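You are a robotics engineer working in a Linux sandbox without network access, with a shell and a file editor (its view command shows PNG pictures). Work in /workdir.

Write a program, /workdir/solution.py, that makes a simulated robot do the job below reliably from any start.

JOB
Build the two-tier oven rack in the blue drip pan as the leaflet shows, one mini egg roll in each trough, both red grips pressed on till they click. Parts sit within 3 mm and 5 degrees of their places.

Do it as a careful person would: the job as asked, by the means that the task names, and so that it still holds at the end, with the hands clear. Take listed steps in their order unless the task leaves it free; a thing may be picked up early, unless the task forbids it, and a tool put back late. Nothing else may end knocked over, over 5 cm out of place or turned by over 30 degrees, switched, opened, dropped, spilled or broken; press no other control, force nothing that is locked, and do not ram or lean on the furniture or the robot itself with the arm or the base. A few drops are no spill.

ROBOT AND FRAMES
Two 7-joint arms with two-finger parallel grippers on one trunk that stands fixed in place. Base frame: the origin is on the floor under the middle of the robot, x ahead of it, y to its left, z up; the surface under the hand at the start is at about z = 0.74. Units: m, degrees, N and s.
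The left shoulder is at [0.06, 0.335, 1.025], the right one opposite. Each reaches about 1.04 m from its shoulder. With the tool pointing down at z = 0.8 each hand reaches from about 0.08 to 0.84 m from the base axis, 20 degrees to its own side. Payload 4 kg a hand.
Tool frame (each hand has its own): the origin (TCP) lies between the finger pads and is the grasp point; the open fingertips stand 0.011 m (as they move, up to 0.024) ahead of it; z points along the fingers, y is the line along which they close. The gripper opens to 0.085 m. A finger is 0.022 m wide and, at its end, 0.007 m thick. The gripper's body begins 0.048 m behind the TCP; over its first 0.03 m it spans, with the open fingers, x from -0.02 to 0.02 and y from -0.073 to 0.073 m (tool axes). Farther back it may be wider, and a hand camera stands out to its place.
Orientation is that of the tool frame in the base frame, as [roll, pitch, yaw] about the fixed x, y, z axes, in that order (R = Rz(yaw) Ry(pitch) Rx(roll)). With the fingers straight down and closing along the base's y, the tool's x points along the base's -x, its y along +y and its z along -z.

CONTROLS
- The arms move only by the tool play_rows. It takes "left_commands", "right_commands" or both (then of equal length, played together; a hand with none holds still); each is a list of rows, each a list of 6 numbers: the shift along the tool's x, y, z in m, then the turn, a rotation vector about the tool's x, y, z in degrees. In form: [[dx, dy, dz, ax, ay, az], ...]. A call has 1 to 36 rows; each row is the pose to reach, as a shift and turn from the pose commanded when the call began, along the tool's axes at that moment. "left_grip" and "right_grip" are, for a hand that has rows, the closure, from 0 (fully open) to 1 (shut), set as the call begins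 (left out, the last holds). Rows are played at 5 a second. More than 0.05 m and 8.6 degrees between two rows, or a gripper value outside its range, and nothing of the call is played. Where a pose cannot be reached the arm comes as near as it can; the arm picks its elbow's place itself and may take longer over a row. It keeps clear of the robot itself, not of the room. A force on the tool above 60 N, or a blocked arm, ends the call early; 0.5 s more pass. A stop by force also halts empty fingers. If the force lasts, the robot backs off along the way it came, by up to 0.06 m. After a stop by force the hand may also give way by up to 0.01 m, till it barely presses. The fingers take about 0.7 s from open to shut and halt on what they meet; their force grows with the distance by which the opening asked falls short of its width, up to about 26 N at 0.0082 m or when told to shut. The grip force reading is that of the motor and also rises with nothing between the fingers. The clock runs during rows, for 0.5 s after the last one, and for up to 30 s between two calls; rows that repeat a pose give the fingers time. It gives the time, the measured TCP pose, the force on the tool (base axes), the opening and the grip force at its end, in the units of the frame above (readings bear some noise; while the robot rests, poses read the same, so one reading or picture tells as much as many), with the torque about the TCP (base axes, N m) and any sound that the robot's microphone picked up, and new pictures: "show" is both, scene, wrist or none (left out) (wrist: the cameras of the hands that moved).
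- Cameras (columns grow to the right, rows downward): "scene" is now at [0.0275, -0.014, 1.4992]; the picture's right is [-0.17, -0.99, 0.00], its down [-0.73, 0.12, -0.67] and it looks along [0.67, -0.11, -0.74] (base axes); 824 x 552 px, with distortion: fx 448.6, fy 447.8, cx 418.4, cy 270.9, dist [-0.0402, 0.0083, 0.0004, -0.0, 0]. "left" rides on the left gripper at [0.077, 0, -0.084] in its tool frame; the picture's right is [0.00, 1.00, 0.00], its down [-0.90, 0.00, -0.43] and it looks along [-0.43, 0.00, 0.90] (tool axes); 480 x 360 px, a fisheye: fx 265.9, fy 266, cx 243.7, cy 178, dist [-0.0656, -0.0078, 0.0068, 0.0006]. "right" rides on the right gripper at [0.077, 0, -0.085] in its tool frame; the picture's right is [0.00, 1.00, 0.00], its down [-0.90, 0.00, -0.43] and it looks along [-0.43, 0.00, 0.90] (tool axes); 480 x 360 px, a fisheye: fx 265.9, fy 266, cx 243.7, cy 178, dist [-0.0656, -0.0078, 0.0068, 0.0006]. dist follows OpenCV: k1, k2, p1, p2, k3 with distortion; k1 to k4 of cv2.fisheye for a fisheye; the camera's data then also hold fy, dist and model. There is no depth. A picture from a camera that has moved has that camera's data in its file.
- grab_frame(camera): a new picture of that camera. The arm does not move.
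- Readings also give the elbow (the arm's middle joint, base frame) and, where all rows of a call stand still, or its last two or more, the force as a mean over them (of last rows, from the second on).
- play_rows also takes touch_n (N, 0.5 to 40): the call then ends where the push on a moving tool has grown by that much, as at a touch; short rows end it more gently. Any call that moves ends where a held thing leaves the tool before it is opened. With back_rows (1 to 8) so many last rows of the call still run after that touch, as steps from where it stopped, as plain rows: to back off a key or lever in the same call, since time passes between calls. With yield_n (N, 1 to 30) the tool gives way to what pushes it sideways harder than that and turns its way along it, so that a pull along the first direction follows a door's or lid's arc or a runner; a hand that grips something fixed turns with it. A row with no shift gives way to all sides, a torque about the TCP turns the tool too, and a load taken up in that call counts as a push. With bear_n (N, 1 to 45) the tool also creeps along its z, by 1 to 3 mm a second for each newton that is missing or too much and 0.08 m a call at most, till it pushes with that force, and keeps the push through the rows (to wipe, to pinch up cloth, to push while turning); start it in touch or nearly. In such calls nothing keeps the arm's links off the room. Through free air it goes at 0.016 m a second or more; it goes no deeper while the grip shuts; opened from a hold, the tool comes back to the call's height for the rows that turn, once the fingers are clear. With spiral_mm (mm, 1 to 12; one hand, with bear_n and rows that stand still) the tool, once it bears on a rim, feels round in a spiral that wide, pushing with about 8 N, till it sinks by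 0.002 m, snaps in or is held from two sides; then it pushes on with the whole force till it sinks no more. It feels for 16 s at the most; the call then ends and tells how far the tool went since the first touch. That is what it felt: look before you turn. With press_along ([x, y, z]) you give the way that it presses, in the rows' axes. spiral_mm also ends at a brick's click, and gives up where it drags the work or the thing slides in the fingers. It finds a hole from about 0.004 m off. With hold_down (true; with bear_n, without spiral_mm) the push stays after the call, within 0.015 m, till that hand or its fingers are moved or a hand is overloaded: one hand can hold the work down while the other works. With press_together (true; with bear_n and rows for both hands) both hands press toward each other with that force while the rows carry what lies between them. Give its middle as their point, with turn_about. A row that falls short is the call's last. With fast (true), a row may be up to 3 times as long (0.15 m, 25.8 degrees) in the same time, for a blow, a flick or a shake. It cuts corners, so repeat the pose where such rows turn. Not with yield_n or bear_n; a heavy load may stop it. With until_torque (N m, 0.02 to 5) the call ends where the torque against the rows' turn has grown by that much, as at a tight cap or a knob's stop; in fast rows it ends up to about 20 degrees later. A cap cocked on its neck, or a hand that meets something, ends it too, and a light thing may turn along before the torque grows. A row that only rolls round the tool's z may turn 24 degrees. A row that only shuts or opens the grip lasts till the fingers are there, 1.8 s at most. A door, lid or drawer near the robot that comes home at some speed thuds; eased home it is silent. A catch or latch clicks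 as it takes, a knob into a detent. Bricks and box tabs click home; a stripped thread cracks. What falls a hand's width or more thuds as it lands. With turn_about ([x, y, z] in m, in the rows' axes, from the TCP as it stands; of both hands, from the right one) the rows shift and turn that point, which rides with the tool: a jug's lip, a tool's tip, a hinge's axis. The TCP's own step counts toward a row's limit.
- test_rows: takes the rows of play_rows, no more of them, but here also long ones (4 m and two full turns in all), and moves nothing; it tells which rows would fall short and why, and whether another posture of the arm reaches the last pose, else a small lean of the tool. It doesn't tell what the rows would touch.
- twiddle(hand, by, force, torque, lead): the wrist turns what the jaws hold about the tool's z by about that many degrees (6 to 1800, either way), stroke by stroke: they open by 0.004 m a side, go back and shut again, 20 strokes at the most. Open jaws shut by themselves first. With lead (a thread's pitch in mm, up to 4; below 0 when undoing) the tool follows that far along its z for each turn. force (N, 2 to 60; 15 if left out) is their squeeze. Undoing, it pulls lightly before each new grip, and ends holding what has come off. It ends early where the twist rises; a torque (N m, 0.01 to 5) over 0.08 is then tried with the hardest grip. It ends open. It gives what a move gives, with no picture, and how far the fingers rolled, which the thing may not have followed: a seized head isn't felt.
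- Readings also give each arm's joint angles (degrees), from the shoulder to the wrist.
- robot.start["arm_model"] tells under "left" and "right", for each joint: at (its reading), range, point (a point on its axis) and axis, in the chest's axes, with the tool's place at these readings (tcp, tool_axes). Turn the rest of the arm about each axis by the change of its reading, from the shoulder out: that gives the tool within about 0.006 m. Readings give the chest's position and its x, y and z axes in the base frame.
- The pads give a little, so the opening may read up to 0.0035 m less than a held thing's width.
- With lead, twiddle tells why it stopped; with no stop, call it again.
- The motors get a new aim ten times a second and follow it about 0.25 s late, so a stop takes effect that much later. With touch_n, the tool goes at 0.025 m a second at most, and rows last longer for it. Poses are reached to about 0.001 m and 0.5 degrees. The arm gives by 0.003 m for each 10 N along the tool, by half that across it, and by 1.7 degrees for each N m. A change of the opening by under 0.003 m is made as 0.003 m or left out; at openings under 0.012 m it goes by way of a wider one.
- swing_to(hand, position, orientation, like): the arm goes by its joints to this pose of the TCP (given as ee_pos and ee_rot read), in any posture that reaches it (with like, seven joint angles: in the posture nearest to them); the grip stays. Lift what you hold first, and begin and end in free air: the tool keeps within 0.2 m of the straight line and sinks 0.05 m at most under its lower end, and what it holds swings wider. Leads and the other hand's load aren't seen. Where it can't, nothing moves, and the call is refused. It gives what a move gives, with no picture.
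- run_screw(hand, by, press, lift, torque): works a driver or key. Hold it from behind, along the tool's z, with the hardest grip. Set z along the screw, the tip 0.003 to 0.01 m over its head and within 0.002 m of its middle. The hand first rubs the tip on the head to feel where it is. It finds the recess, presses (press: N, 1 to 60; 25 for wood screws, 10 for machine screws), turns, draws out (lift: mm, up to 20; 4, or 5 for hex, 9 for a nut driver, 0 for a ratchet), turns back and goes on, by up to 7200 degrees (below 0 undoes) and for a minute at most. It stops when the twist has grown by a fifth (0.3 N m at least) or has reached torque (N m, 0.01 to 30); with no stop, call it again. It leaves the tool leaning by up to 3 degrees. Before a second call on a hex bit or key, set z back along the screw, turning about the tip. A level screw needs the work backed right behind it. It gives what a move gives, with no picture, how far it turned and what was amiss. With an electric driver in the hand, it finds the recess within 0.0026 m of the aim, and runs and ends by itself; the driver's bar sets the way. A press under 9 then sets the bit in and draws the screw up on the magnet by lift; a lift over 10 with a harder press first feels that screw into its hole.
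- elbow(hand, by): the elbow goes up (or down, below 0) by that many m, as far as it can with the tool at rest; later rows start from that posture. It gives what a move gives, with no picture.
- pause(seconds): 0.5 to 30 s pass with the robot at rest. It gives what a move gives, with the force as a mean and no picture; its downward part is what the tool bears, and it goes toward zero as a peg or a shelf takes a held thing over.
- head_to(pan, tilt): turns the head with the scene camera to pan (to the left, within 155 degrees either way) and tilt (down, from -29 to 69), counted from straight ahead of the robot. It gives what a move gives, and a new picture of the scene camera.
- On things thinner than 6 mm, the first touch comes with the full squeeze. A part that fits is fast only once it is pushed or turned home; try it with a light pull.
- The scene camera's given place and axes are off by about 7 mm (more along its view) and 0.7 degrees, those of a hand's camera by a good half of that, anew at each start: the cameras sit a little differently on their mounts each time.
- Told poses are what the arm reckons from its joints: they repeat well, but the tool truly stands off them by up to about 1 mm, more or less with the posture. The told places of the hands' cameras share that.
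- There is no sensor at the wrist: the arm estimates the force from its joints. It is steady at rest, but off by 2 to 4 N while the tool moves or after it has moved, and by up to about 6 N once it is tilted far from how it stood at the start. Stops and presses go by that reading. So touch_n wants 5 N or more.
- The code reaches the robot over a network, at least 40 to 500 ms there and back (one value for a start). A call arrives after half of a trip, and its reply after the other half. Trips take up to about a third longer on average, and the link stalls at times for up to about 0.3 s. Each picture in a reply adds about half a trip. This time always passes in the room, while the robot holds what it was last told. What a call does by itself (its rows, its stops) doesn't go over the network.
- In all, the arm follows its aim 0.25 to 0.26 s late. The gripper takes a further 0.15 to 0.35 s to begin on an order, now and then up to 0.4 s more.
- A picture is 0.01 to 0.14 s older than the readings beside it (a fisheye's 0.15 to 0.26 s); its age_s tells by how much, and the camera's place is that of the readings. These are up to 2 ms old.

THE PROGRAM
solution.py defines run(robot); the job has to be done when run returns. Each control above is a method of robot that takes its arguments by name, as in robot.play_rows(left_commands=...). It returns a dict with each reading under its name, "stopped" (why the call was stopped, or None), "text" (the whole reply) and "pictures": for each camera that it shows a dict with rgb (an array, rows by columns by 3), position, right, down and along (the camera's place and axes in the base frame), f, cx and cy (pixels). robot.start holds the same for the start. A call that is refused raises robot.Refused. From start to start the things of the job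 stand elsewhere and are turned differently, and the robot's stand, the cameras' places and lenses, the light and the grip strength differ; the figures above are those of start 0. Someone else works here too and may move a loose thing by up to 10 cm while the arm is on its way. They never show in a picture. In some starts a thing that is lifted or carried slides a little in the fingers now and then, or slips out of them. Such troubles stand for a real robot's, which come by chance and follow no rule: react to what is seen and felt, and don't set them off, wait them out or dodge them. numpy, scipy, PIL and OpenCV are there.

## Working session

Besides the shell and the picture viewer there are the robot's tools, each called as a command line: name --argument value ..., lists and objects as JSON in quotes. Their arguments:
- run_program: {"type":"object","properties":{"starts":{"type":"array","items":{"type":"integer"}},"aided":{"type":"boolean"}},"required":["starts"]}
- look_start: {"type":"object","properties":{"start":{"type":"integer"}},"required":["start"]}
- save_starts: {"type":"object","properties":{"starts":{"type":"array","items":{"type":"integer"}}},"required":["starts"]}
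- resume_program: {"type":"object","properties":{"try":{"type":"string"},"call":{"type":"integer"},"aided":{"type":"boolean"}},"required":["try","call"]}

Start 0 reads:
clock: 0.0
left_ee_pos: [0.514, 0.1762, 1.0322]
left_ee_rot: [180.0, 0.0, -179.9]
left_ft_force: [0.0, 0.0, 0.0]
left_ft_torque: [0.0, 0.0, 0.0]
left_finger_gap: 0.0852
left_gripper_force: 0.1
left_joint angles: [-2.8, 28.2, -35.2, 77.3, 16.1, 79.4, 147.8]
left_elbow: [0.2549, 0.346, 1.397]
right_ee_pos: [0.4684, -0.277, 1.0337]
right_ee_rot: [-179.9, 0.1, 179.9]
right_ft_force: [0.0, 0.0, 0.0]
right_ft_torque: [0.0, 0.0, 0.0]
right_finger_gap: 0.0852
right_gripper_force: 0.0
right_joint angles: [-39.7, 37.4, -82.3, 89.5, 37.2, 85.7, 136.0]
right_elbow: [0.246, -0.498, 1.363]
chest position: [0.0, -0.0001, 1.0248]
chest axes: [[1.0, 0.0004, 0.0], [-0.0004, 1.0, 0.0], [0.0, 0.0, 1.0]]
head pan, tilt: [-9.5, 47.6]
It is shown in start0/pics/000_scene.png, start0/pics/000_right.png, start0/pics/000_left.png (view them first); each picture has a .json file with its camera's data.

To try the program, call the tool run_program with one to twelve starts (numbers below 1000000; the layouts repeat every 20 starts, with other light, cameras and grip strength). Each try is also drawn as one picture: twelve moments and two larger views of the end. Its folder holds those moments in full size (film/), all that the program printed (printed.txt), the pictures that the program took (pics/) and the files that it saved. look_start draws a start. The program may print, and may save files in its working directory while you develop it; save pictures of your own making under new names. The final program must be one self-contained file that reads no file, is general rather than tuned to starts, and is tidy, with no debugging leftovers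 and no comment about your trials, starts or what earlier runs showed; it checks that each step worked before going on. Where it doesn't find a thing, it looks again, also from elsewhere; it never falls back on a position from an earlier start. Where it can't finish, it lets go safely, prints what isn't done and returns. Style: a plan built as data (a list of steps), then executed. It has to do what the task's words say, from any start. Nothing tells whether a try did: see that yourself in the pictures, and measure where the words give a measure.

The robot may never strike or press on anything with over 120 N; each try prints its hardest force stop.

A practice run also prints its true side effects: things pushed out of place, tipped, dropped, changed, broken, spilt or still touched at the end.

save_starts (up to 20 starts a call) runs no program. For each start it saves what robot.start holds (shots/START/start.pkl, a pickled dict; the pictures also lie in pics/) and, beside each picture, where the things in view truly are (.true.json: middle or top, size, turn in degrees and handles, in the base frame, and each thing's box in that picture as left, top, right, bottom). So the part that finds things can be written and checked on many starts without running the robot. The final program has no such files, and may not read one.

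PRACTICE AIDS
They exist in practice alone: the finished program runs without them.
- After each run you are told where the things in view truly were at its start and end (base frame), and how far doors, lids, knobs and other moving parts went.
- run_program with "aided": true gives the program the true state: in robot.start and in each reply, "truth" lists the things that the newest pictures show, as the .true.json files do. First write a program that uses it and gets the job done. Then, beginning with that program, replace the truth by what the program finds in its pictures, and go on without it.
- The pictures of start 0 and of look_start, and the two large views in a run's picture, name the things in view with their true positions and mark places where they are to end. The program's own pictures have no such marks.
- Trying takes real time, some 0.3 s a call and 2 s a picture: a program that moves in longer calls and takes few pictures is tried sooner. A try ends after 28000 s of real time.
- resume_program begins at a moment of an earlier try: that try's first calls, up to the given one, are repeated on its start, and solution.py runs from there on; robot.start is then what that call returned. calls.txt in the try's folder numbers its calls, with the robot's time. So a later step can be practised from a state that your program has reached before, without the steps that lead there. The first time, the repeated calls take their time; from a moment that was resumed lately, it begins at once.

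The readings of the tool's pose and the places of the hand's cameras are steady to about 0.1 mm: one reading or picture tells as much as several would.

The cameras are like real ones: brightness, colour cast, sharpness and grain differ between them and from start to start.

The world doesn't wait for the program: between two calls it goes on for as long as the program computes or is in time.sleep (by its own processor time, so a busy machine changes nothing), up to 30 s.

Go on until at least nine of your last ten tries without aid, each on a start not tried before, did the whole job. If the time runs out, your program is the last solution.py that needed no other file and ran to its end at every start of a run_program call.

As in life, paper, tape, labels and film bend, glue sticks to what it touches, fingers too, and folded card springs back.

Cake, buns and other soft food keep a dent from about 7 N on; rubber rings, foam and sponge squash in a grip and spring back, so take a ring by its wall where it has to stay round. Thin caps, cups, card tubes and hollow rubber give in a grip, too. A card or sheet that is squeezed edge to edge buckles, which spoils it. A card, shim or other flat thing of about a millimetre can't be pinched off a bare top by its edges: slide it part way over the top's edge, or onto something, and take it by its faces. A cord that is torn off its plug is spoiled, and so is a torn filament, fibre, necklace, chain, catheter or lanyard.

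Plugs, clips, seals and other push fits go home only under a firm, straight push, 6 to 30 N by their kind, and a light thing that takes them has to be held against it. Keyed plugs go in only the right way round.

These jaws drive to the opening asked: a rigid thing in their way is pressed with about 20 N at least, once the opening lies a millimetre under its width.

```bash
cd /workdir; ls -laR . | head -50; cat start0/pics/*.json; nproc; free -g
```

```text
.:
total 16
drwxr-xr-x  4 agent agent 4096 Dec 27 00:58 .
drwxr-xr-x 22 root  root  4096 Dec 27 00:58 ..
drwxr-xr-x  2 agent agent 4096 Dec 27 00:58 pics
drwxr-xr-x  3 agent agent 4096 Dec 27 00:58 start0

./pics:
total 8
drwxr-xr-x 2 agent agent 4096 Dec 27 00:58 .
drwxr-xr-x 4 agent agent 4096 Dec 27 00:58 ..

./start0:
total 12
drwxr-xr-x 3 agent agent 4096 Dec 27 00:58 .
drwxr-xr-x 4 agent agent 4096 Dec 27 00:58 ..
drwxr-xr-x 2 agent agent 4096 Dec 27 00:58 pics

./start0/pics:
total 1072
drwxr-xr-x 2 agent agent   4096 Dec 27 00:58 .
drwxr-xr-x 3 agent agent   4096 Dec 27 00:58 ..
-rw-r--r-- 1 agent agent    273 Jan  1  1970 000_left.json
-rw-r--r-- 1 agent agent 274851 Jan  1  1970 000_left.png
-rw-r--r-- 1 agent agent    274 Jan  1  1970 000_right.json
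-rw-r--r-- 1 agent agent 239316 Jan  1  1970 000_right.png
-rw-r--r-- 1 agent agent    274 Jan  1  1970 000_scene.json
-rw-r--r-- 1 agent agent 553944 Jan  1  1970 000_scene.png
{"position": [0.4368, 0.1754, 1.1162], "right": [-0.0015, 1.0, -0.0009], "down": [0.9017, 0.0018, 0.4323], "along": [0.4323, -0.0001, -0.9017], "f": 265.9, "cx": 243.7, "cy": 178.0, "fy": 266.0, "dist": [-0.0656, -0.0078, 0.0068, 0.0006], "model": "fisheye", "age_s": 0.19}{"position": [0.3924, -0.2769, 1.1178], "right": [0.0008, 1.0, -0.0021], "down": [0.9016, 0.0001, 0.4326], "along": [0.4326, -0.0022, -0.9016], "f": 265.9, "cx": 243.7, "cy": 178.0, "fy": 266.0, "dist": [-0.0656, -0.0078, 0.0068, 0.0006], "model": "fisheye", "age_s": 0.217}{"position": [0.0275, -0.014, 1.4992], "right": [-0.1652, -0.9863, 0.0], "down": [-0.7283, 0.122, -0.6743], "along": [0.6651, -0.1114, -0.7384], "f": 448.6, "cx": 418.4, "cy": 270.9, "fy": 447.8, "dist": [-0.0402, 0.0083, 0.0004, -0.0, 0], "model": "radial", "age_s": 0.104}2
               total        used        free      shared  buff/cache   available
Mem:               3           0           3           0           0           3
Swap:              0           0           0
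```

View /workdir/start0/pics/000_scene.png

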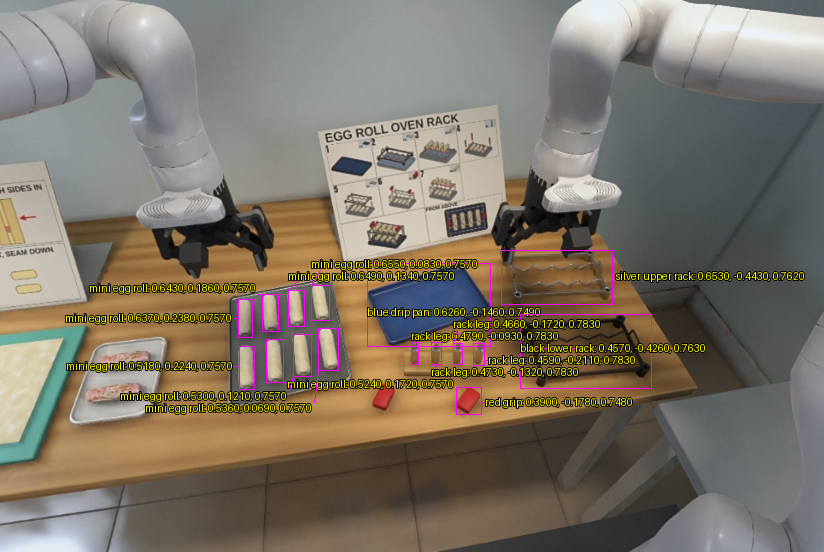

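View /workdir/start0/pics/000_right.png

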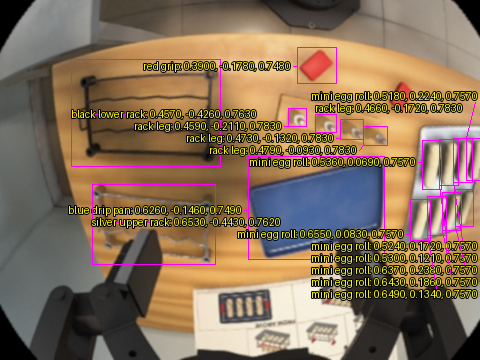

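View /workdir/start0/pics/000_left.png

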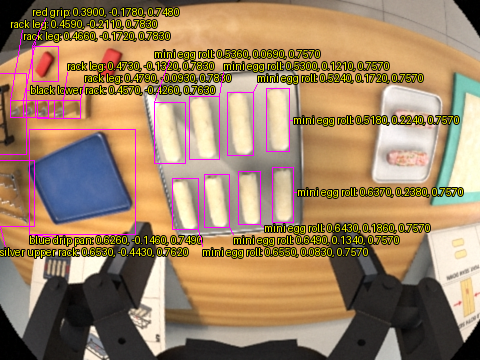

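save_starts --starts '[0,1,2,3,4,5,6,7,8,9,10,11,12,13,14,15,16,17,18,19]'

```text
shots/0: start.pkl, pics/000_scene.true.json, pics/000_right.true.json, pics/000_left.true.json
shots/1: start.pkl, pics/000_scene.true.json, pics/000_right.true.json, pics/000_left.true.json
shots/2: start.pkl, pics/000_scene.true.json, pics/000_right.true.json, pics/000_left.true.json
shots/3: start.pkl, pics/000_scene.true.json, pics/000_right.true.json, pics/000_left.true.json
shots/4: start.pkl, pics/000_scene.true.json, pics/000_right.true.json, pics/000_left.true.json
shots/5: start.pkl, pics/000_scene.true.json, pics/000_right.true.json, pics/000_left.true.json
shots/6: start.pkl, pics/000_scene.true.json, pics/000_right.true.json, pics/000_left.true.json
shots/7: start.pkl, pics/000_scene.true.json, pics/000_right.true.json, pics/000_left.true.json
shots/8: start.pkl, pics/000_scene.true.json, pics/000_right.true.json, pics/000_left.true.json
shots/9: start.pkl, pics/000_scene.true.json, pics/000_right.true.json, pics/000_left.true.json
shots/10: start.pkl, pics/000_scene.true.json, pics/000_right.true.json, pics/000_left.true.json
shots/11: start.pkl, pics/000_scene.true.json, pics/000_right.true.json, pics/000_left.true.json
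shots/12: start.pkl, pics/000_scene.true.json, pics/000_right.true.json, pics/000_left.true.json
shots/13: start.pkl, pics/000_scene.true.json, pics/000_right.true.json, pics/000_left.true.json
shots/14: start.pkl, pics/000_scene.true.json, pics/000_right.true.json, pics/000_left.true.json
shots/15: start.pkl, pics/000_scene.true.json, pics/000_right.true.json, pics/000_left.true.json
shots/16: start.pkl, pics/000_scene.true.json, pics/000_right.true.json, pics/000_left.true.json
shots/17: start.pkl, pics/000_scene.true.json, pics/000_right.true.json, pics/000_left.true.json
shots/18: start.pkl, pics/000_scene.true.json, pics/000_right.true.json, pics/000_left.true.json
shots/19: start.pkl, pics/000_scene.true.json, pics/000_right.true.json, pics/000_left.true.json
```

```bash
cd /workdir; ls -R shots/0; cat shots/0/pics/000_scene.true.json; echo; python3 -c "
import pickle
s=pickle.load(open('shots/0/start.pkl','rb'))
for k,v in s.items():
    if k=='pictures':
        for c,p in v.items(): print(c,{a:(b.shape if a=='rgb' else b) for a,b in p.items()})
    else: print(k,':',v)
"; python3 -c "import cv2, scipy, numpy, sys; print(cv2.__version__, scipy.__version__, numpy.__version__, sys.version)"; pip list 2>/dev/null
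```

```text
shots/0:
pics
start.pkl

shots/0/pics:
000_left.json
000_left.png
000_left.true.json
000_right.json
000_right.png
000_right.true.json
000_scene.json
000_scene.png
000_scene.true.json
{"time_s": 0.0, "things": [{"name": "blue drip pan", "centre": [0.626, -0.146, 0.749], "size": [0.232, 0.148, 0.018], "yaw": -76.0, "tilt": 0, "foot_top_z": [0.74, 0.758], "box": [367, 263, 490, 346]}, {"name": "black lower rack", "centre": [0.457, -0.426, 0.763], "size": [0.218, 0.134, 0.047], "yaw": -94.0, "tilt": 0, "foot_top_z": [0.74, 0.787], "box": [520, 314, 651, 388]}, {"name": "silver upper rack", "centre": [0.653, -0.443, 0.762], "size": [0.218, 0.134, 0.044], "yaw": -95.0, "tilt": 0, "foot_top_z": [0.74, 0.784], "box": [501, 250, 612, 304]}, {"name": "rack leg", "centre": [0.479, -0.093, 0.783], "size": [0.015, 0.015, 0.074], "yaw": -99.0, "tilt": 0, "foot_top_z": [0.746, 0.82], "box": [411, 342, 418, 364]}, {"name": "rack leg", "centre": [0.473, -0.132, 0.783], "size": [0.015, 0.015, 0.074], "yaw": -99.0, "tilt": 0, "foot_top_z": [0.746, 0.82], "box": [431, 342, 441, 364]}, {"name": "rack leg", "centre": [0.466, -0.172, 0.783], "size": [0.015, 0.015, 0.074], "yaw": -99.0, "tilt": 0, "foot_top_z": [0.746, 0.82], "box": [453, 343, 462, 364]}, {"name": "rack leg", "centre": [0.459, -0.211, 0.783], "size": [0.015, 0.015, 0.074], "yaw": -99.0, "tilt": 0, "foot_top_z": [0.746, 0.82], "box": [473, 343, 484, 365]}, {"name": "mini egg roll", "centre": [0.518, 0.224, 0.757], "size": [0.088, 0.026, 0.026], "yaw": 7.0, "tilt": 0, "foot_top_z": [0.744, 0.77], "box": [239, 346, 254, 389]}, {"name": "mini egg roll", "centre": [0.524, 0.172, 0.757], "size": [0.088, 0.026, 0.026], "yaw": 7.0, "tilt": 0, "foot_top_z": [0.744, 0.77], "box": [266, 339, 283, 382]}, {"name": "mini egg roll",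 "centre": [0.53, 0.121, 0.757], "size": [0.088, 0.026, 0.026], "yaw": 7.0, "tilt": 0, "foot_top_z": [0.744, 0.77], "box": [293, 334, 311, 376]}, {"name": "mini egg roll", "centre": [0.536, 0.069, 0.757], "size": [0.088, 0.026, 0.026], "yaw": 7.0, "tilt": 0, "foot_top_z": [0.744, 0.77], "box": [318, 328, 338, 370]}, {"name": "mini egg roll", "centre": [0.637, 0.238, 0.757], "size": [0.088, 0.026, 0.026], "yaw": 7.0, "tilt": 0, "foot_top_z": [0.744, 0.77], "box": [238, 299, 252, 337]}, {"name": "mini egg roll", "centre": [0.643, 0.186, 0.757], "size": [0.088, 0.026, 0.026], "yaw": 7.0, "tilt": 0, "foot_top_z": [0.744, 0.77], "box": [262, 294, 278, 331]}, {"name": "mini egg roll", "centre": [0.649, 0.134, 0.757], "size": [0.088, 0.026, 0.026], "yaw": 7.0, "tilt": 0, "foot_top_z": [0.744, 0.77], "box": [288, 290, 304, 326]}, {"name": "mini egg roll", "centre": [0.655, 0.083, 0.757], "size": [0.088, 0.026, 0.026], "yaw": 7.0, "tilt": 0, "foot_top_z": [0.744, 0.77], "box": [311, 285, 329, 320]}, {"name": "red grip", "centre": [0.39, -0.178, 0.748], "size": [0.016, 0.044, 0.028], "yaw": 45.0, "tilt": 90, "foot_top_z": [0.74, 0.756], "box": [456, 387, 481, 414]}]}
stopped : None
text : clock: 0.0
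left_ee_pos: [0.514, 0.1762, 1.0322]
left_ee_rot: [180.0, 0.0, -179.9]
left_ft_force: [0.0, 0.0, 0.0]
left_ft_torque: [0.0, 0.0, 0.0]
left_finger_gap: 0.0852
left_gripper_force: 0.1
left_joint angles: [-2.8, 28.2, -35.2, 77.3, 16.1, 79.4, 147.8]
left_elbow: [0.2549, 0.346, 1.397]
right_ee_pos: [0.4684, -0.277, 1.0337]
right_ee_rot: [-179.9, 0.1, 179.9]
right_ft_force: [0.0, 0.0, 0.0]
right_ft_torque: [0.0, 0.0, 0.0]
right_finger_gap: 0.0852
right_gripper_force: 0.0
right_joint angles: [-39.7, 37.4, -82.3, 89.5, 37.2, 85.7, 136.0]
right_elbow: [0.246, -0.498, 1.363]
chest position: [0.0, -0.0001, 1.0248]
chest axes: [[1.0, 0.0004, 0.0], [-0.0004, 1.0, 0.0], [0.0, 0.0, 1.0]]
head pan, tilt: [-9.5, 47.6]
clock : 0.0
left_ee_pos : [0.514, 0.1762, 1.0322]
left_ee_rot : [180.0, 0.0, -179.9]
left_ft_force : [0.0, 0.0, 0.0]
left_ft_torque : [0.0, 0.0, 0.0]
left_finger_gap : 0.0852
left_gripper_force : 0.1
left_joint angles : [-2.8, 28.2, -35.2, 77.3, 16.1, 79.4, 147.8]
left_elbow : [0.2549, 0.346, 1.397]
right_ee_pos : [0.4684, -0.277, 1.0337]
right_ee_rot : [-179.9, 0.1, 179.9]
right_ft_force : [0.0, 0.0, 0.0]
right_ft_torque : [0.0, 0.0, 0.0]
right_finger_gap : 0.0852
right_gripper_force : 0.0
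right_joint angles : [-39.7, 37.4, -82.3, 89.5, 37.2, 85.7, 136.0]
right_elbow : [0.246, -0.498, 1.363]
chest position : [0.0, -0.0001, 1.0248]
chest axes : [[1.0, 0.0004, 0.0], [-0.0004, 1.0, 0.0], [0.0, 0.0, 1.0]]
head pan, tilt : [-9.5, 47.6]
scene {'position': array([ 0.0275, -0.014 ,  1.4992]), 'right': array([-0.1652, -0.9863,  0.    ]), 'down': array([-0.7283,  0.122 , -0.6743]), 'along': array([ 0.6651, -0.1114, -0.7384]), 'f': 448.6, 'cx': 418.4, 'cy': 270.9, 'fy': 447.8, 'dist': array([-0.0402,  0.0083,  0.0004, -0.    ,  0.    ]), 'model': 'radial', 'age_s': 0.104, 'rgb': (552, 824, 3)}
right {'position': array([ 0.3924, -0.2769,  1.1178]), 'right': array([ 8.0e-04,  1.0e+00, -2.1e-03]), 'down': array([9.016e-01, 1.000e-04, 4.326e-01]), 'along': array([ 0.4326, -0.0022, -0.9016]), 'f': 265.9, 'cx': 243.7, 'cy': 178.0, 'fy': 266.0, 'dist': array([-0.0656, -0.0078,  0.0068,  0.0006]), 'model': 'fisheye', 'age_s': 0.217, 'rgb': (360, 480, 3)}
left {'position': array([0.4368, 0.1754, 1.1162]), 'right': array([-1.5e-03,  1.0e+00, -9.0e-04]), 'down': array([0.9017, 0.0018, 0.4323]), 'along': array([ 4.323e-01, -1.000e-04, -9.017e-01]), 'f': 265.9, 'cx': 243.7, 'cy': 178.0, 'fy': 266.0, 'dist': array([-0.0656, -0.0078,  0.0068,  0.0006]), 'model': 'fisheye', 'age_s': 0.19, 'rgb': (360, 480, 3)}
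arm_model : {'left': {'at': [-2.78, 28.24, -35.2, 77.26, 16.08, 79.41, 147.83], 'range': [[-175.0, 175.0], [-126.0, 126.0], [-175.0, 175.0], [2.0, 145.0], [-175.0, 175.0], [-117.0, 117.0], [-175.0, 175.0]], 'point': [[0.06, 0.33, -0.1284], [0.0597, 0.3354, 0.0], [0.1589, 0.3466, 0.1853], [0.2553, 0.346, 0.3724], [0.4259, 0.2318, 0.3361], [0.514, 0.1763, 0.3167], [0.514, 0.176, 0.1492]], 'axis': [[0.0, 0.0, -1.0], [-0.0484, 0.9988, 0.0], [0.4726, 0.0229, 0.881], [0.4676, 0.8408, -0.2727], [0.8328, -0.5225, -0.1828], [0.5314, 0.8471, -0.0004], [0.0006, -0.0008, -1.0]], 'slides': [False, False, False, False, False, False, False], 'tcp': [0.5141, 0.1759, 0.0072], 'tool_axes': [[-1.0, -0.0013, -0.0006], [-0.0013, 1.0, -0.0008], [0.0006, -0.0008, -1.0]]}, 'right': {'at': [-39.68, 37.39, -82.32, 89.55, 37.24, 85.73, 135.99], 'range': [[-175.0, 175.0], [-126.0, 126.0], [-175.0, 175.0], [2.0, 145.0], [-175.0, 175.0], [-117.0, 117.0], [-175.0, 175.0]], 'point': [[0.06, -0.33, -0.1284], [0.0566, -0.3341, 0.0], [0.1508, -0.4206, 0.1672], [0.2458, -0.4983, 0.3381], [0.3922, -0.3503, 0.3264], [0.4681, -0.2769, 0.3184], [0.4682, -0.277, 0.151]], 'axis': [[0.0, 0.0, 1.0], [0.6385, 0.7696, 0.0], [-0.4673, 0.3877, -0.7945], [-0.5206, 0.6056, 0.6018], [-0.7182, -0.6918, 0.0749], [-0.6939, 0.7201, -0.002], [-0.0011, 0.0018, 1.0]], 'slides': [False, False, False, False, False, False, False], 'tcp': [0.4684, -0.2773, 0.0089], 'tool_axes': [[-1.0, 0.0013, -0.0011], [0.0013, 1.0, -0.0017], [0.0011, -0.0018, -1.0]]}}
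4.12.0 1.16.1 2.3.5 3.13.15 (main, Aug  5 2026, 12:25:43) [GCC 15.3.0]
```

View /workdir/shots/0/pics/000_scene.png

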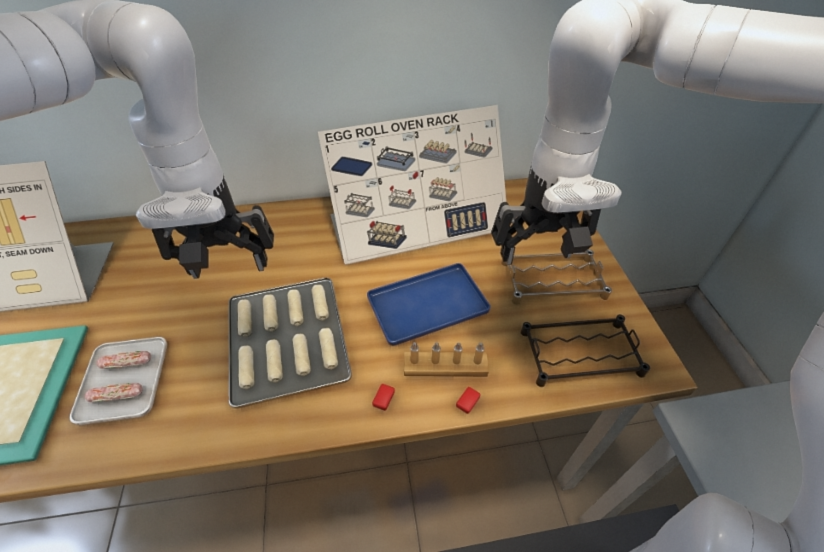

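```bash
cd /workdir; mkdir -p tmp; python3 -c "
import cv2, numpy as np
im=cv2.imread('shots/0/pics/000_scene.png')
cv2.imwrite('tmp/a.png',cv2.resize(im[95:275,310:520],None,fx=6,fy=6,interpolation=cv2.INTER_CUBIC))
cv2.imwrite('tmp/b.png',cv2.resize(im[240:430,350:670],None,fx=4.5,fy=4.5,interpolation=cv2.INTER_CUBIC))
for k in range(4):
    ims=[cv2.imread(f'shots/{i}/pics/000_scene.png') for i in range(k*5,k*5+5)]
    print([i.shape for i in ims])
for k in range(5):
    ims=[cv2.resize(cv2.imread(f'shots/{i}/pics/000_scene.png'),(824,552)) for i in range(k*4,k*4+4)]
    cv2.imwrite(f'tmp/m{k}.png',np.vstack([np.hstack(ims[:2]),np.hstack(ims[2:])]))
"
```

```text
[(552, 824, 3), (552, 824, 3), (552, 824, 3), (552, 824, 3), (552, 824, 3)]
[(552, 824, 3), (552, 824, 3), (552, 824, 3), (552, 824, 3), (552, 824, 3)]
[(552, 824, 3), (552, 824, 3), (552, 824, 3), (552, 824, 3), (552, 824, 3)]
[(552, 824, 3), (552, 824, 3), (552, 824, 3), (552, 824, 3), (552, 824, 3)]
```

View /workdir/tmp/a.png

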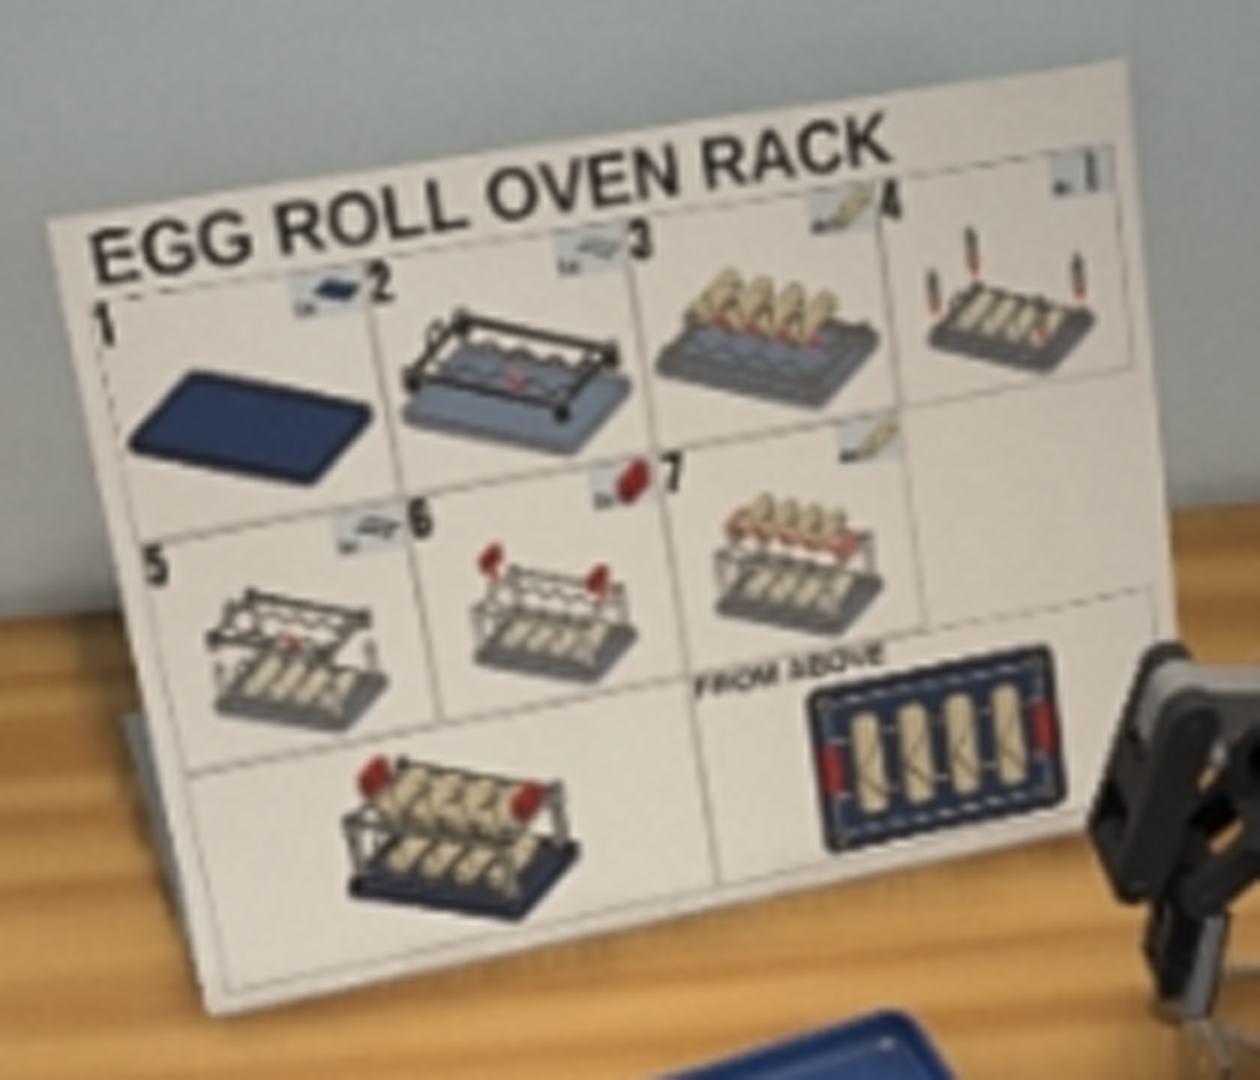

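View /workdir/tmp/b.png

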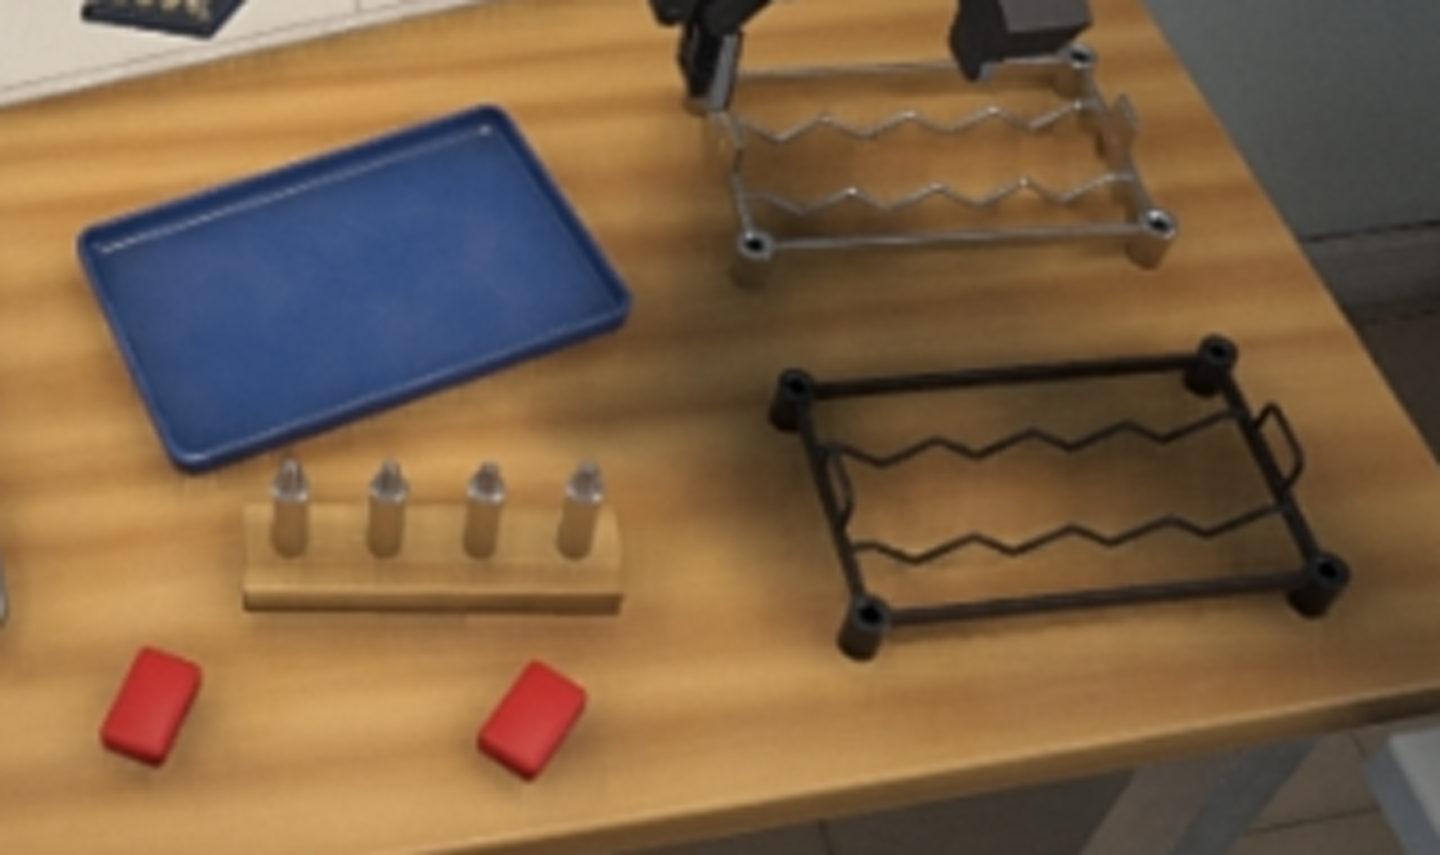

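View /workdir/tmp/m0.png

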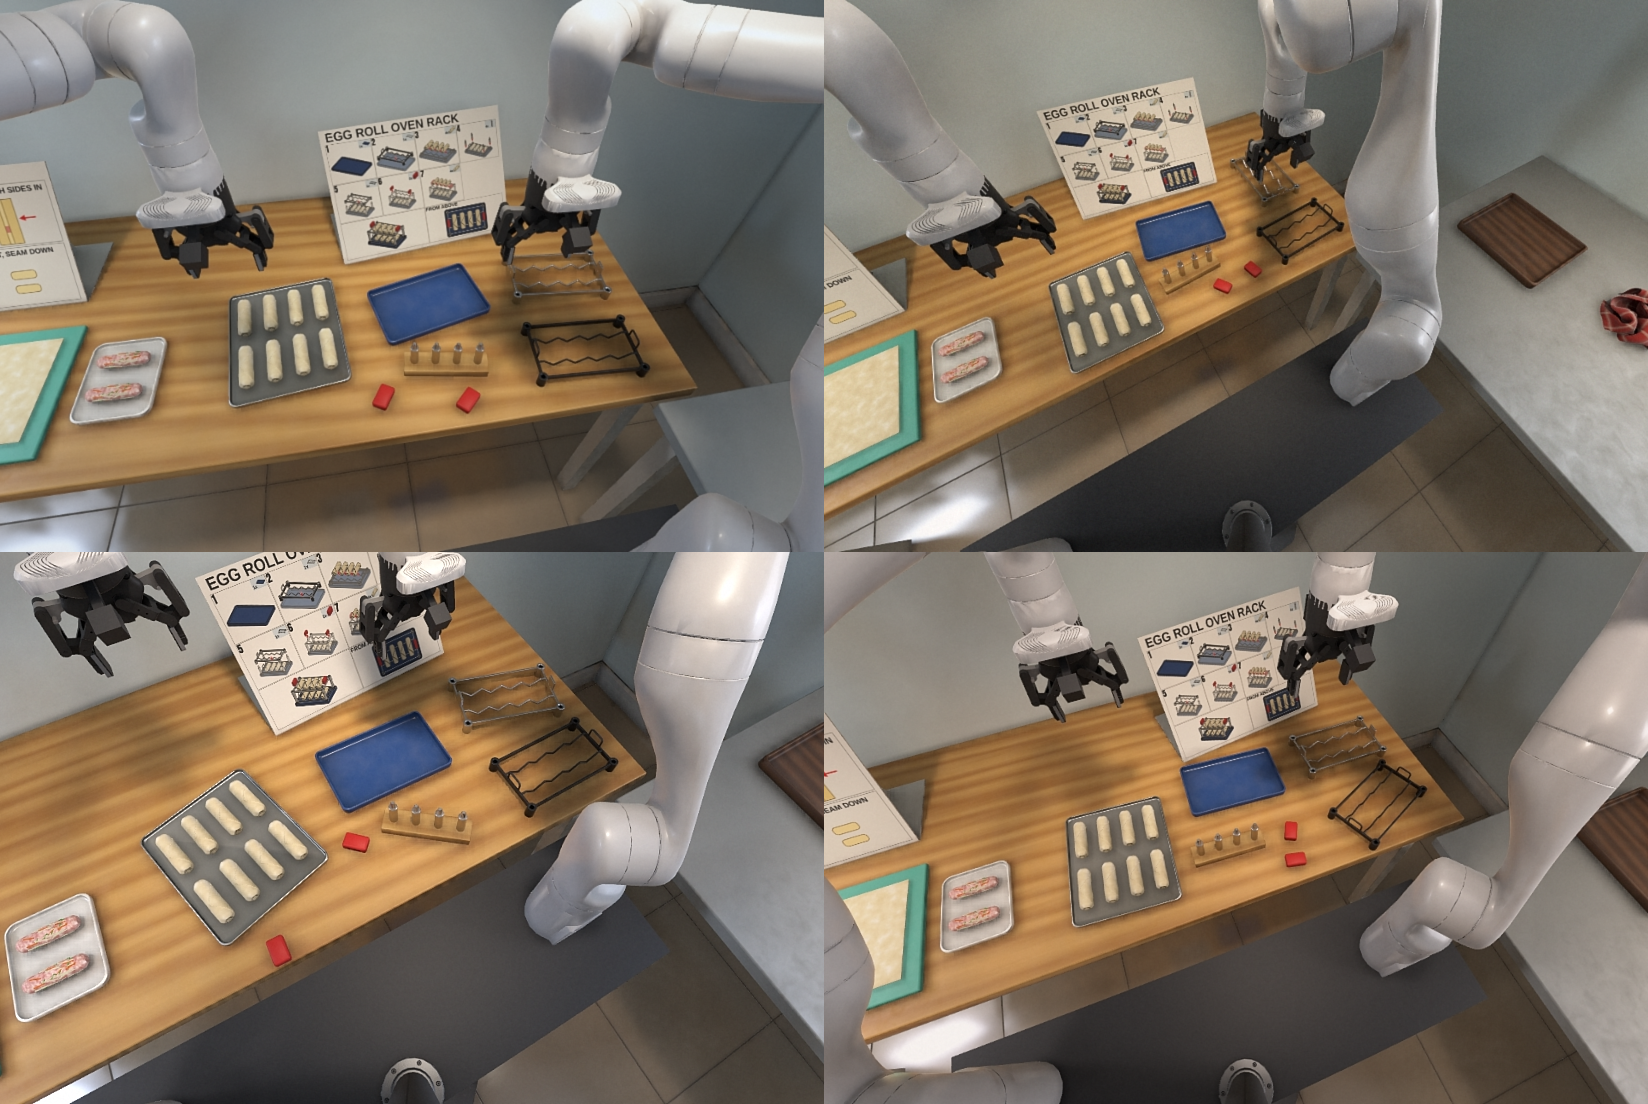

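```bash
cd /workdir; cat > tmp/truth.py <<'E'
import json,pickle,numpy as np
for i in range(20):
    s=pickle.load(open(f'shots/{i}/start.pkl','rb'))
    th={}
    for c in ['scene','left','right']:
        for t in json.load(open(f'shots/{i}/pics/000_{c}.true.json'))['things']:
            th[(t['name'],tuple(t['centre']))]=t
    print(i,'L',s['left_ee_pos'],s['left_ee_rot'],'R',s['right_ee_pos'],s['right_ee_rot'],s['head pan, tilt'],'f',s['pictures']['scene']['f'],s['pictures']['right']['f'],s['pictures']['left']['f'])
    out=[]
    for n in ['blue drip pan','black lower rack','silver upper rack','red grip']:
        out.append(n.split()[0]+' '+' '.join(f"({t['centre'][0]},{t['centre'][1]},{t['centre'][2]};{t['yaw']:.0f}"+(f",t{t['tilt']}" if t['tilt'] else '')+")" for k,t in th.items() if k[0]==n))
    print('    ',' | '.join(out))
    for n in ['rack leg','mini egg roll']:
        L=[t for k,t in th.items() if k[0]==n]
        c=np.array([t['centre'] for t in L])
        print('    ',n,len(L),c.mean(0).round(3),set(t['yaw'] for t in L),set(tuple(t['size']) for t in L),end='')
    print('  others',set(k[0] for k in th)-{'blue drip pan','black lower rack','silver upper rack','red grip','rack leg','mini egg roll'})
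E
python3 tmp/truth.py
```

```text
0 L [0.514, 0.1762, 1.0322] [180.0, 0.0, -179.9] R [0.4684, -0.277, 1.0337] [-179.9, 0.1, 179.9] [-9.5, 47.6] f 448.6 265.9 265.9
     blue (0.626,-0.146,0.749;-76) | black (0.457,-0.426,0.763;-94) | silver (0.653,-0.443,0.762;-95) | red (0.39,-0.178,0.748;45,t90)
     rack leg 4 [ 0.469 -0.152  0.783] {-99.0} {(0.015, 0.015, 0.074)}     mini egg roll 8 [0.586 0.153 0.757] {7.0} {(0.088, 0.026, 0.026)}  others set()
1 L [0.4418, 0.1288, 1.0656] [-179.9, 0.0, -179.9] R [0.4904, -0.3895, 0.9819] [-180.0, 0.0, -179.9] [-30.4, 57.9] f 336.8 265.9 265.9
     blue (0.633,-0.178,0.749;-99) | black (0.463,-0.472,0.763;-85) | silver (0.702,-0.498,0.762;-1) | red (0.409,-0.196,0.748;124,t90)
     rack leg 4 [ 0.486 -0.141  0.783] {-86.0} {(0.015, 0.015, 0.074)}     mini egg roll 8 [0.505 0.087 0.757] {-1.0} {(0.088, 0.026, 0.026)}  others set()
2 L [0.5407, 0.0569, 1.0814] [-179.9, 0.1, 180.0] R [0.4943, -0.2933, 0.9848] [-180.0, -0.1, 180.0] [-30.0, 62.9] f 453.0 265.9 265.9
     blue (0.465,-0.221,0.749;-90) | black (0.295,-0.505,0.763;-88) | silver (0.483,-0.518,0.762;74) | red (0.22,0.092,0.748;-91,t90)
     rack leg 4 [ 0.298 -0.224  0.783] {-128.0} {(0.015, 0.015, 0.074)}     mini egg roll 8 [0.424 0.098 0.757] {17.0} {(0.088, 0.026, 0.026)}  others set()
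3 L [0.5414, 0.0444, 1.0618] [-180.0, 0.0, -180.0] R [0.4394, -0.3198, 1.0778] [-180.0, 0.0, -180.0] [-20.7, 58.4] f 372.9 265.9 265.9
     blue (0.54,-0.193,0.749;-94) | black (0.354,-0.491,0.763;115) | silver (0.545,-0.485,0.762;-90) | red (0.36,-0.269,0.748;63,t90)
     rack leg 4 [ 0.371 -0.123  0.783] {-93.0} {(0.015, 0.015, 0.074)}     mini egg roll 8 [0.437 0.105 0.757] {-4.0} {(0.088, 0.026, 0.026)}  others set()
4 L [0.5166, 0.1687, 0.9811] [-180.0, 0.0, -179.9] R [0.4188, -0.1902, 1.0745] [179.9, 0.1, -180.0] [-15.4, 52.6] f 365.1 265.9 265.9
     blue (0.676,-0.161,0.749;-91) | black (0.438,-0.49,0.763;65) | silver (0.693,-0.463,0.762;78) | red (0.549,-0.217,0.748;-57,t90)
     rack leg 4 [ 0.526 -0.076  0.783] {-108.0} {(0.015, 0.015, 0.074)}     mini egg roll 8 [0.579 0.149 0.757] {5.0} {(0.088, 0.026, 0.026)}  others set()
5 L [0.5259, 0.2584, 1.016] [180.0, 0.0, -180.0] R [0.4979, -0.2166, 1.0096] [180.0, 0.0, -179.9] [-21.1, 61.6] f 432.1 265.9 265.9
     blue (0.653,-0.139,0.749;-86) | black (0.446,-0.402,0.763;-95) | silver (0.626,-0.39,0.762;-93) | red (0.365,-0.006,0.748;-172,t90)
     rack leg 4 [ 0.493 -0.072  0.783] {-119.0} {(0.015, 0.015, 0.074)}     mini egg roll 8 [0.574 0.164 0.757] {8.0} {(0.088, 0.026, 0.026)}  others set()
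6 L [0.4995, 0.5114, 1.0024] [180.0, 0.0, 180.0] R [0.4985, -0.5638, 0.9832] [-180.0, 0.1, -180.0] [-33.5, 53.2] f 438.1 265.9 265.9
     blue (0.687,-0.332,0.749;87) | black (0.516,-0.549,0.763;-85) | silver (0.8,-0.602,0.762;16) | red (0.537,-0.391,0.748;-47,t90)
     rack leg 4 [ 0.49  -0.256  0.783] {-78.0} {(0.015, 0.015, 0.074)}     mini egg roll 8 [ 0.62  -0.     0.757] {-22.0} {(0.088, 0.026, 0.026)}  others set()
7 L [0.5123, 0.1797, 0.9967] [180.0, 0.0, -180.0] R [0.5105, -0.1887, 1.0245] [-179.9, 0.2, -180.0] [-23.9, 55.1] f 401.5 265.9 265.9
     blue (0.601,-0.116,0.749;-91) | black (0.454,-0.416,0.763;100) | silver (0.646,-0.366,0.762;-96) | red (0.428,0.005,0.748;-159,t90)
     rack leg 4 [ 0.433 -0.127  0.783] {-75.0} {(0.015, 0.015, 0.074)}     mini egg roll 8 [0.548 0.182 0.757] {-7.0} {(0.088, 0.026, 0.026)}  others set()
8 L [0.4375, 0.1426, 1.0713] [-180.0, 0.0, -179.9] R [0.5549, -0.2916, 0.9848] [180.0, -0.1, -179.8] [-23.0, 60.0] f 397.6 265.9 265.9
     blue (0.645,-0.128,0.749;-85) | black (0.447,-0.421,0.763;-83) | silver (0.642,-0.406,0.762;-81) | red (0.4,-0.026,0.748;-61,t90)
     rack leg 4 [ 0.478 -0.072  0.783] {-88.0} {(0.015, 0.015, 0.074)}     mini egg roll 8 [0.544 0.182 0.757] {15.0} {(0.088, 0.026, 0.026)}  others set()
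9 L [0.4533, 0.0772, 1.0837] [179.9, -0.1, -179.9] R [0.4317, -0.331, 1.0617] [-180.0, 0.1, 179.9] [-22.0, 54.9] f 342.2 265.9 265.9
     blue (0.622,-0.18,0.749;-88) | black (0.5,-0.506,0.763;-84) | silver (0.667,-0.509,0.762;-89) | red (0.412,-0.154,0.748;-34,t90)
     rack leg 4 [ 0.489 -0.201  0.783] {-95.0} {(0.015, 0.015, 0.074)}     mini egg roll 8 [0.552 0.107 0.757] {9.0} {(0.088, 0.026, 0.026)}  others set()
10 L [0.3757, 0.0281, 1.0264] [-180.0, 0.0, -179.8] R [0.476, -0.4083, 1.0101] [179.9, 0.1, 180.0] [-20.6, 52.3] f 354.9 265.9 265.9
     blue (0.588,-0.281,0.749;-98) | black (0.424,-0.541,0.763;85) | silver (0.69,-0.562,0.762;-180) | red (0.375,-0.391,0.748;88,t90)
     rack leg 4 [ 0.432 -0.269  0.783] {-83.0} {(0.015, 0.015, 0.074)}     mini egg roll 8 [0.491 0.059 0.757] {-12.0} {(0.088, 0.026, 0.026)}  others set()
11 L [0.4329, 0.155, 1.0807] [-180.0, 0.0, -180.0] R [0.5, -0.2131, 0.9765] [180.0, 0.1, -180.0] [-7.1, 53.5] f 412.1 265.9 265.9
     blue (0.619,-0.092,0.749;-98) | black (0.485,-0.353,0.763;87) | silver (0.658,-0.352,0.762;87) | red (0.37,-0.302,0.748;39,t90)
     rack leg 4 [ 0.469 -0.13   0.783] {-82.0} {(0.015, 0.015, 0.074)}     mini egg roll 8 [0.566 0.214 0.757] {-3.0} {(0.088, 0.026, 0.026)}  others set()
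12 L [0.5128, 0.1792, 0.9807] [-179.9, 0.0, -180.0] R [0.5032, -0.2056, 1.0372] [180.0, 0.1, -179.9] [-10.4, 54.4] f 350.4 265.9 265.9
     blue (0.622,-0.124,0.749;-85) | black (0.464,-0.421,0.763;99) | silver (0.634,-0.373,0.762;-88) | red (0.416,0.007,0.748;-161,t90)
     rack leg 4 [ 0.48  -0.145  0.783] {-98.0} {(0.015, 0.015, 0.074)}     mini egg roll 8 [0.588 0.186 0.757] {10.0} {(0.088, 0.026, 0.026)}  others set()
13 L [0.4498, 0.0954, 1.0586] [180.0, 0.0, -179.9] R [0.4716, -0.2712, 1.082] [179.9, 0.1, -180.0] [-19.2, 56.2] f 362.9 265.9 265.9
     blue (0.555,-0.107,0.749;-87) | black (0.449,-0.435,0.763;-82) | silver (0.659,-0.392,0.762;-114) | red (0.43,-0.255,0.748;-67,t90)
     rack leg 4 [ 0.416 -0.111  0.783] {-89.0} {(0.015, 0.015, 0.074)}     mini egg roll 8 [0.488 0.192 0.757] {-15.0} {(0.088, 0.026, 0.026)}  others set()
14 L [0.508, 0.1929, 1.0231] [180.0, 0.0, -180.0] R [0.4953, -0.2244, 1.0535] [180.0, 0.1, -180.0] [-15.1, 52.6] f 455.3 265.9 265.9
     blue (0.588,-0.141,0.749;-90) | black (0.408,-0.418,0.763;94) | silver (0.598,-0.424,0.762;-85) | red (0.349,-0.065,0.748;83,t90)
     rack leg 4 [ 0.439 -0.204  0.783] {-100.0} {(0.015, 0.015, 0.074)}     mini egg roll 8 [0.526 0.172 0.757] {-1.0} {(0.088, 0.026, 0.026)}  others set()
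15 L [0.5226, 0.1491, 1.0068] [180.0, 0.0, -180.0] R [0.4819, -0.2516, 1.0244] [-180.0, 0.0, -180.0] [-28.1, 60.0] f 359.3 265.9 265.9
     blue (0.557,-0.148,0.749;-91) | black (0.413,-0.496,0.763;105) | silver (0.595,-0.435,0.762;-90) | red (0.356,-0.089,0.748;-12,t90)
     rack leg 4 [ 0.424 -0.243  0.783] {-83.0} {(0.015, 0.015, 0.074)}     mini egg roll 8 [0.517 0.132 0.757] {13.0} {(0.088, 0.026, 0.026)}  others set()
16 L [0.4541, 0.0743, 1.0448] [-180.0, 0.0, -179.9] R [0.5311, -0.5331, 1.0118] [180.0, 0.0, -179.9] [-32.0, 52.9] f 455.7 265.9 265.9
     blue (0.501,-0.231,0.749;-94) | black (0.353,-0.519,0.763;-88) | silver (0.594,-0.537,0.762;-2) | red (0.307,-0.252,0.748;4,t90)
     rack leg 4 [ 0.38  -0.21   0.783] {-90.0} {(0.015, 0.015, 0.074)}     mini egg roll 8 [0.425 0.074 0.757] {-12.0} {(0.088, 0.026, 0.026)}  others set()
17 L [0.5127, 0.1793, 1.0435] [-179.9, -0.2, -179.8] R [0.4449, -0.3129, 1.0505] [180.0, 0.1, 180.0] [-19.4, 57.8] f 392.0 265.9 265.9
     blue (0.518,-0.182,0.749;-77) | black (0.349,-0.464,0.763;96) | silver (0.641,-0.488,0.762;167) | red (0.287,0.097,0.748;-147,t90)
     rack leg 4 [ 0.378 -0.166  0.783] {-86.0} {(0.015, 0.015, 0.074)}     mini egg roll 8 [0.486 0.095 0.757] {-5.0} {(0.088, 0.026, 0.026)}  others set()
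18 L [0.4545, 0.069, 1.0574] [-180.0, 0.0, 180.0] R [0.5213, -0.4641, 1.0546] [-179.9, 0.0, -179.9] [-15.2, 55.3] f 431.0 265.9 265.9
     blue (0.547,-0.271,0.749;100) | black (0.394,-0.53,0.763;21) | silver (0.669,-0.52,0.762;-1) | red (0.33,-0.092,0.748;-146,t90)
     rack leg 4 [ 0.396 -0.236  0.783] {-83.0} {(0.015, 0.015, 0.074)}     mini egg roll 8 [0.423 0.091 0.757] {-12.0} {(0.088, 0.026, 0.026)}  others set()
19 L [0.5282, 0.1282, 0.9876] [-180.0, 0.0, -179.9] R [0.4727, -0.2677, 1.0418] [179.9, -0.1, 179.9] [-10.8, 53.7] f 395.8 265.9 265.9
     blue (0.652,-0.171,0.749;-85) | black (0.619,-0.448,0.763;-100) | silver (0.843,-0.492,0.762;1) | red (0.525,-0.278,0.748;-143,t90)
     rack leg 4 [ 0.528 -0.139  0.783] {-90.0} {(0.015, 0.015, 0.074)}     mini egg roll 8 [0.574 0.103 0.757] {-6.0} {(0.088, 0.026, 0.026)}  others set()
```

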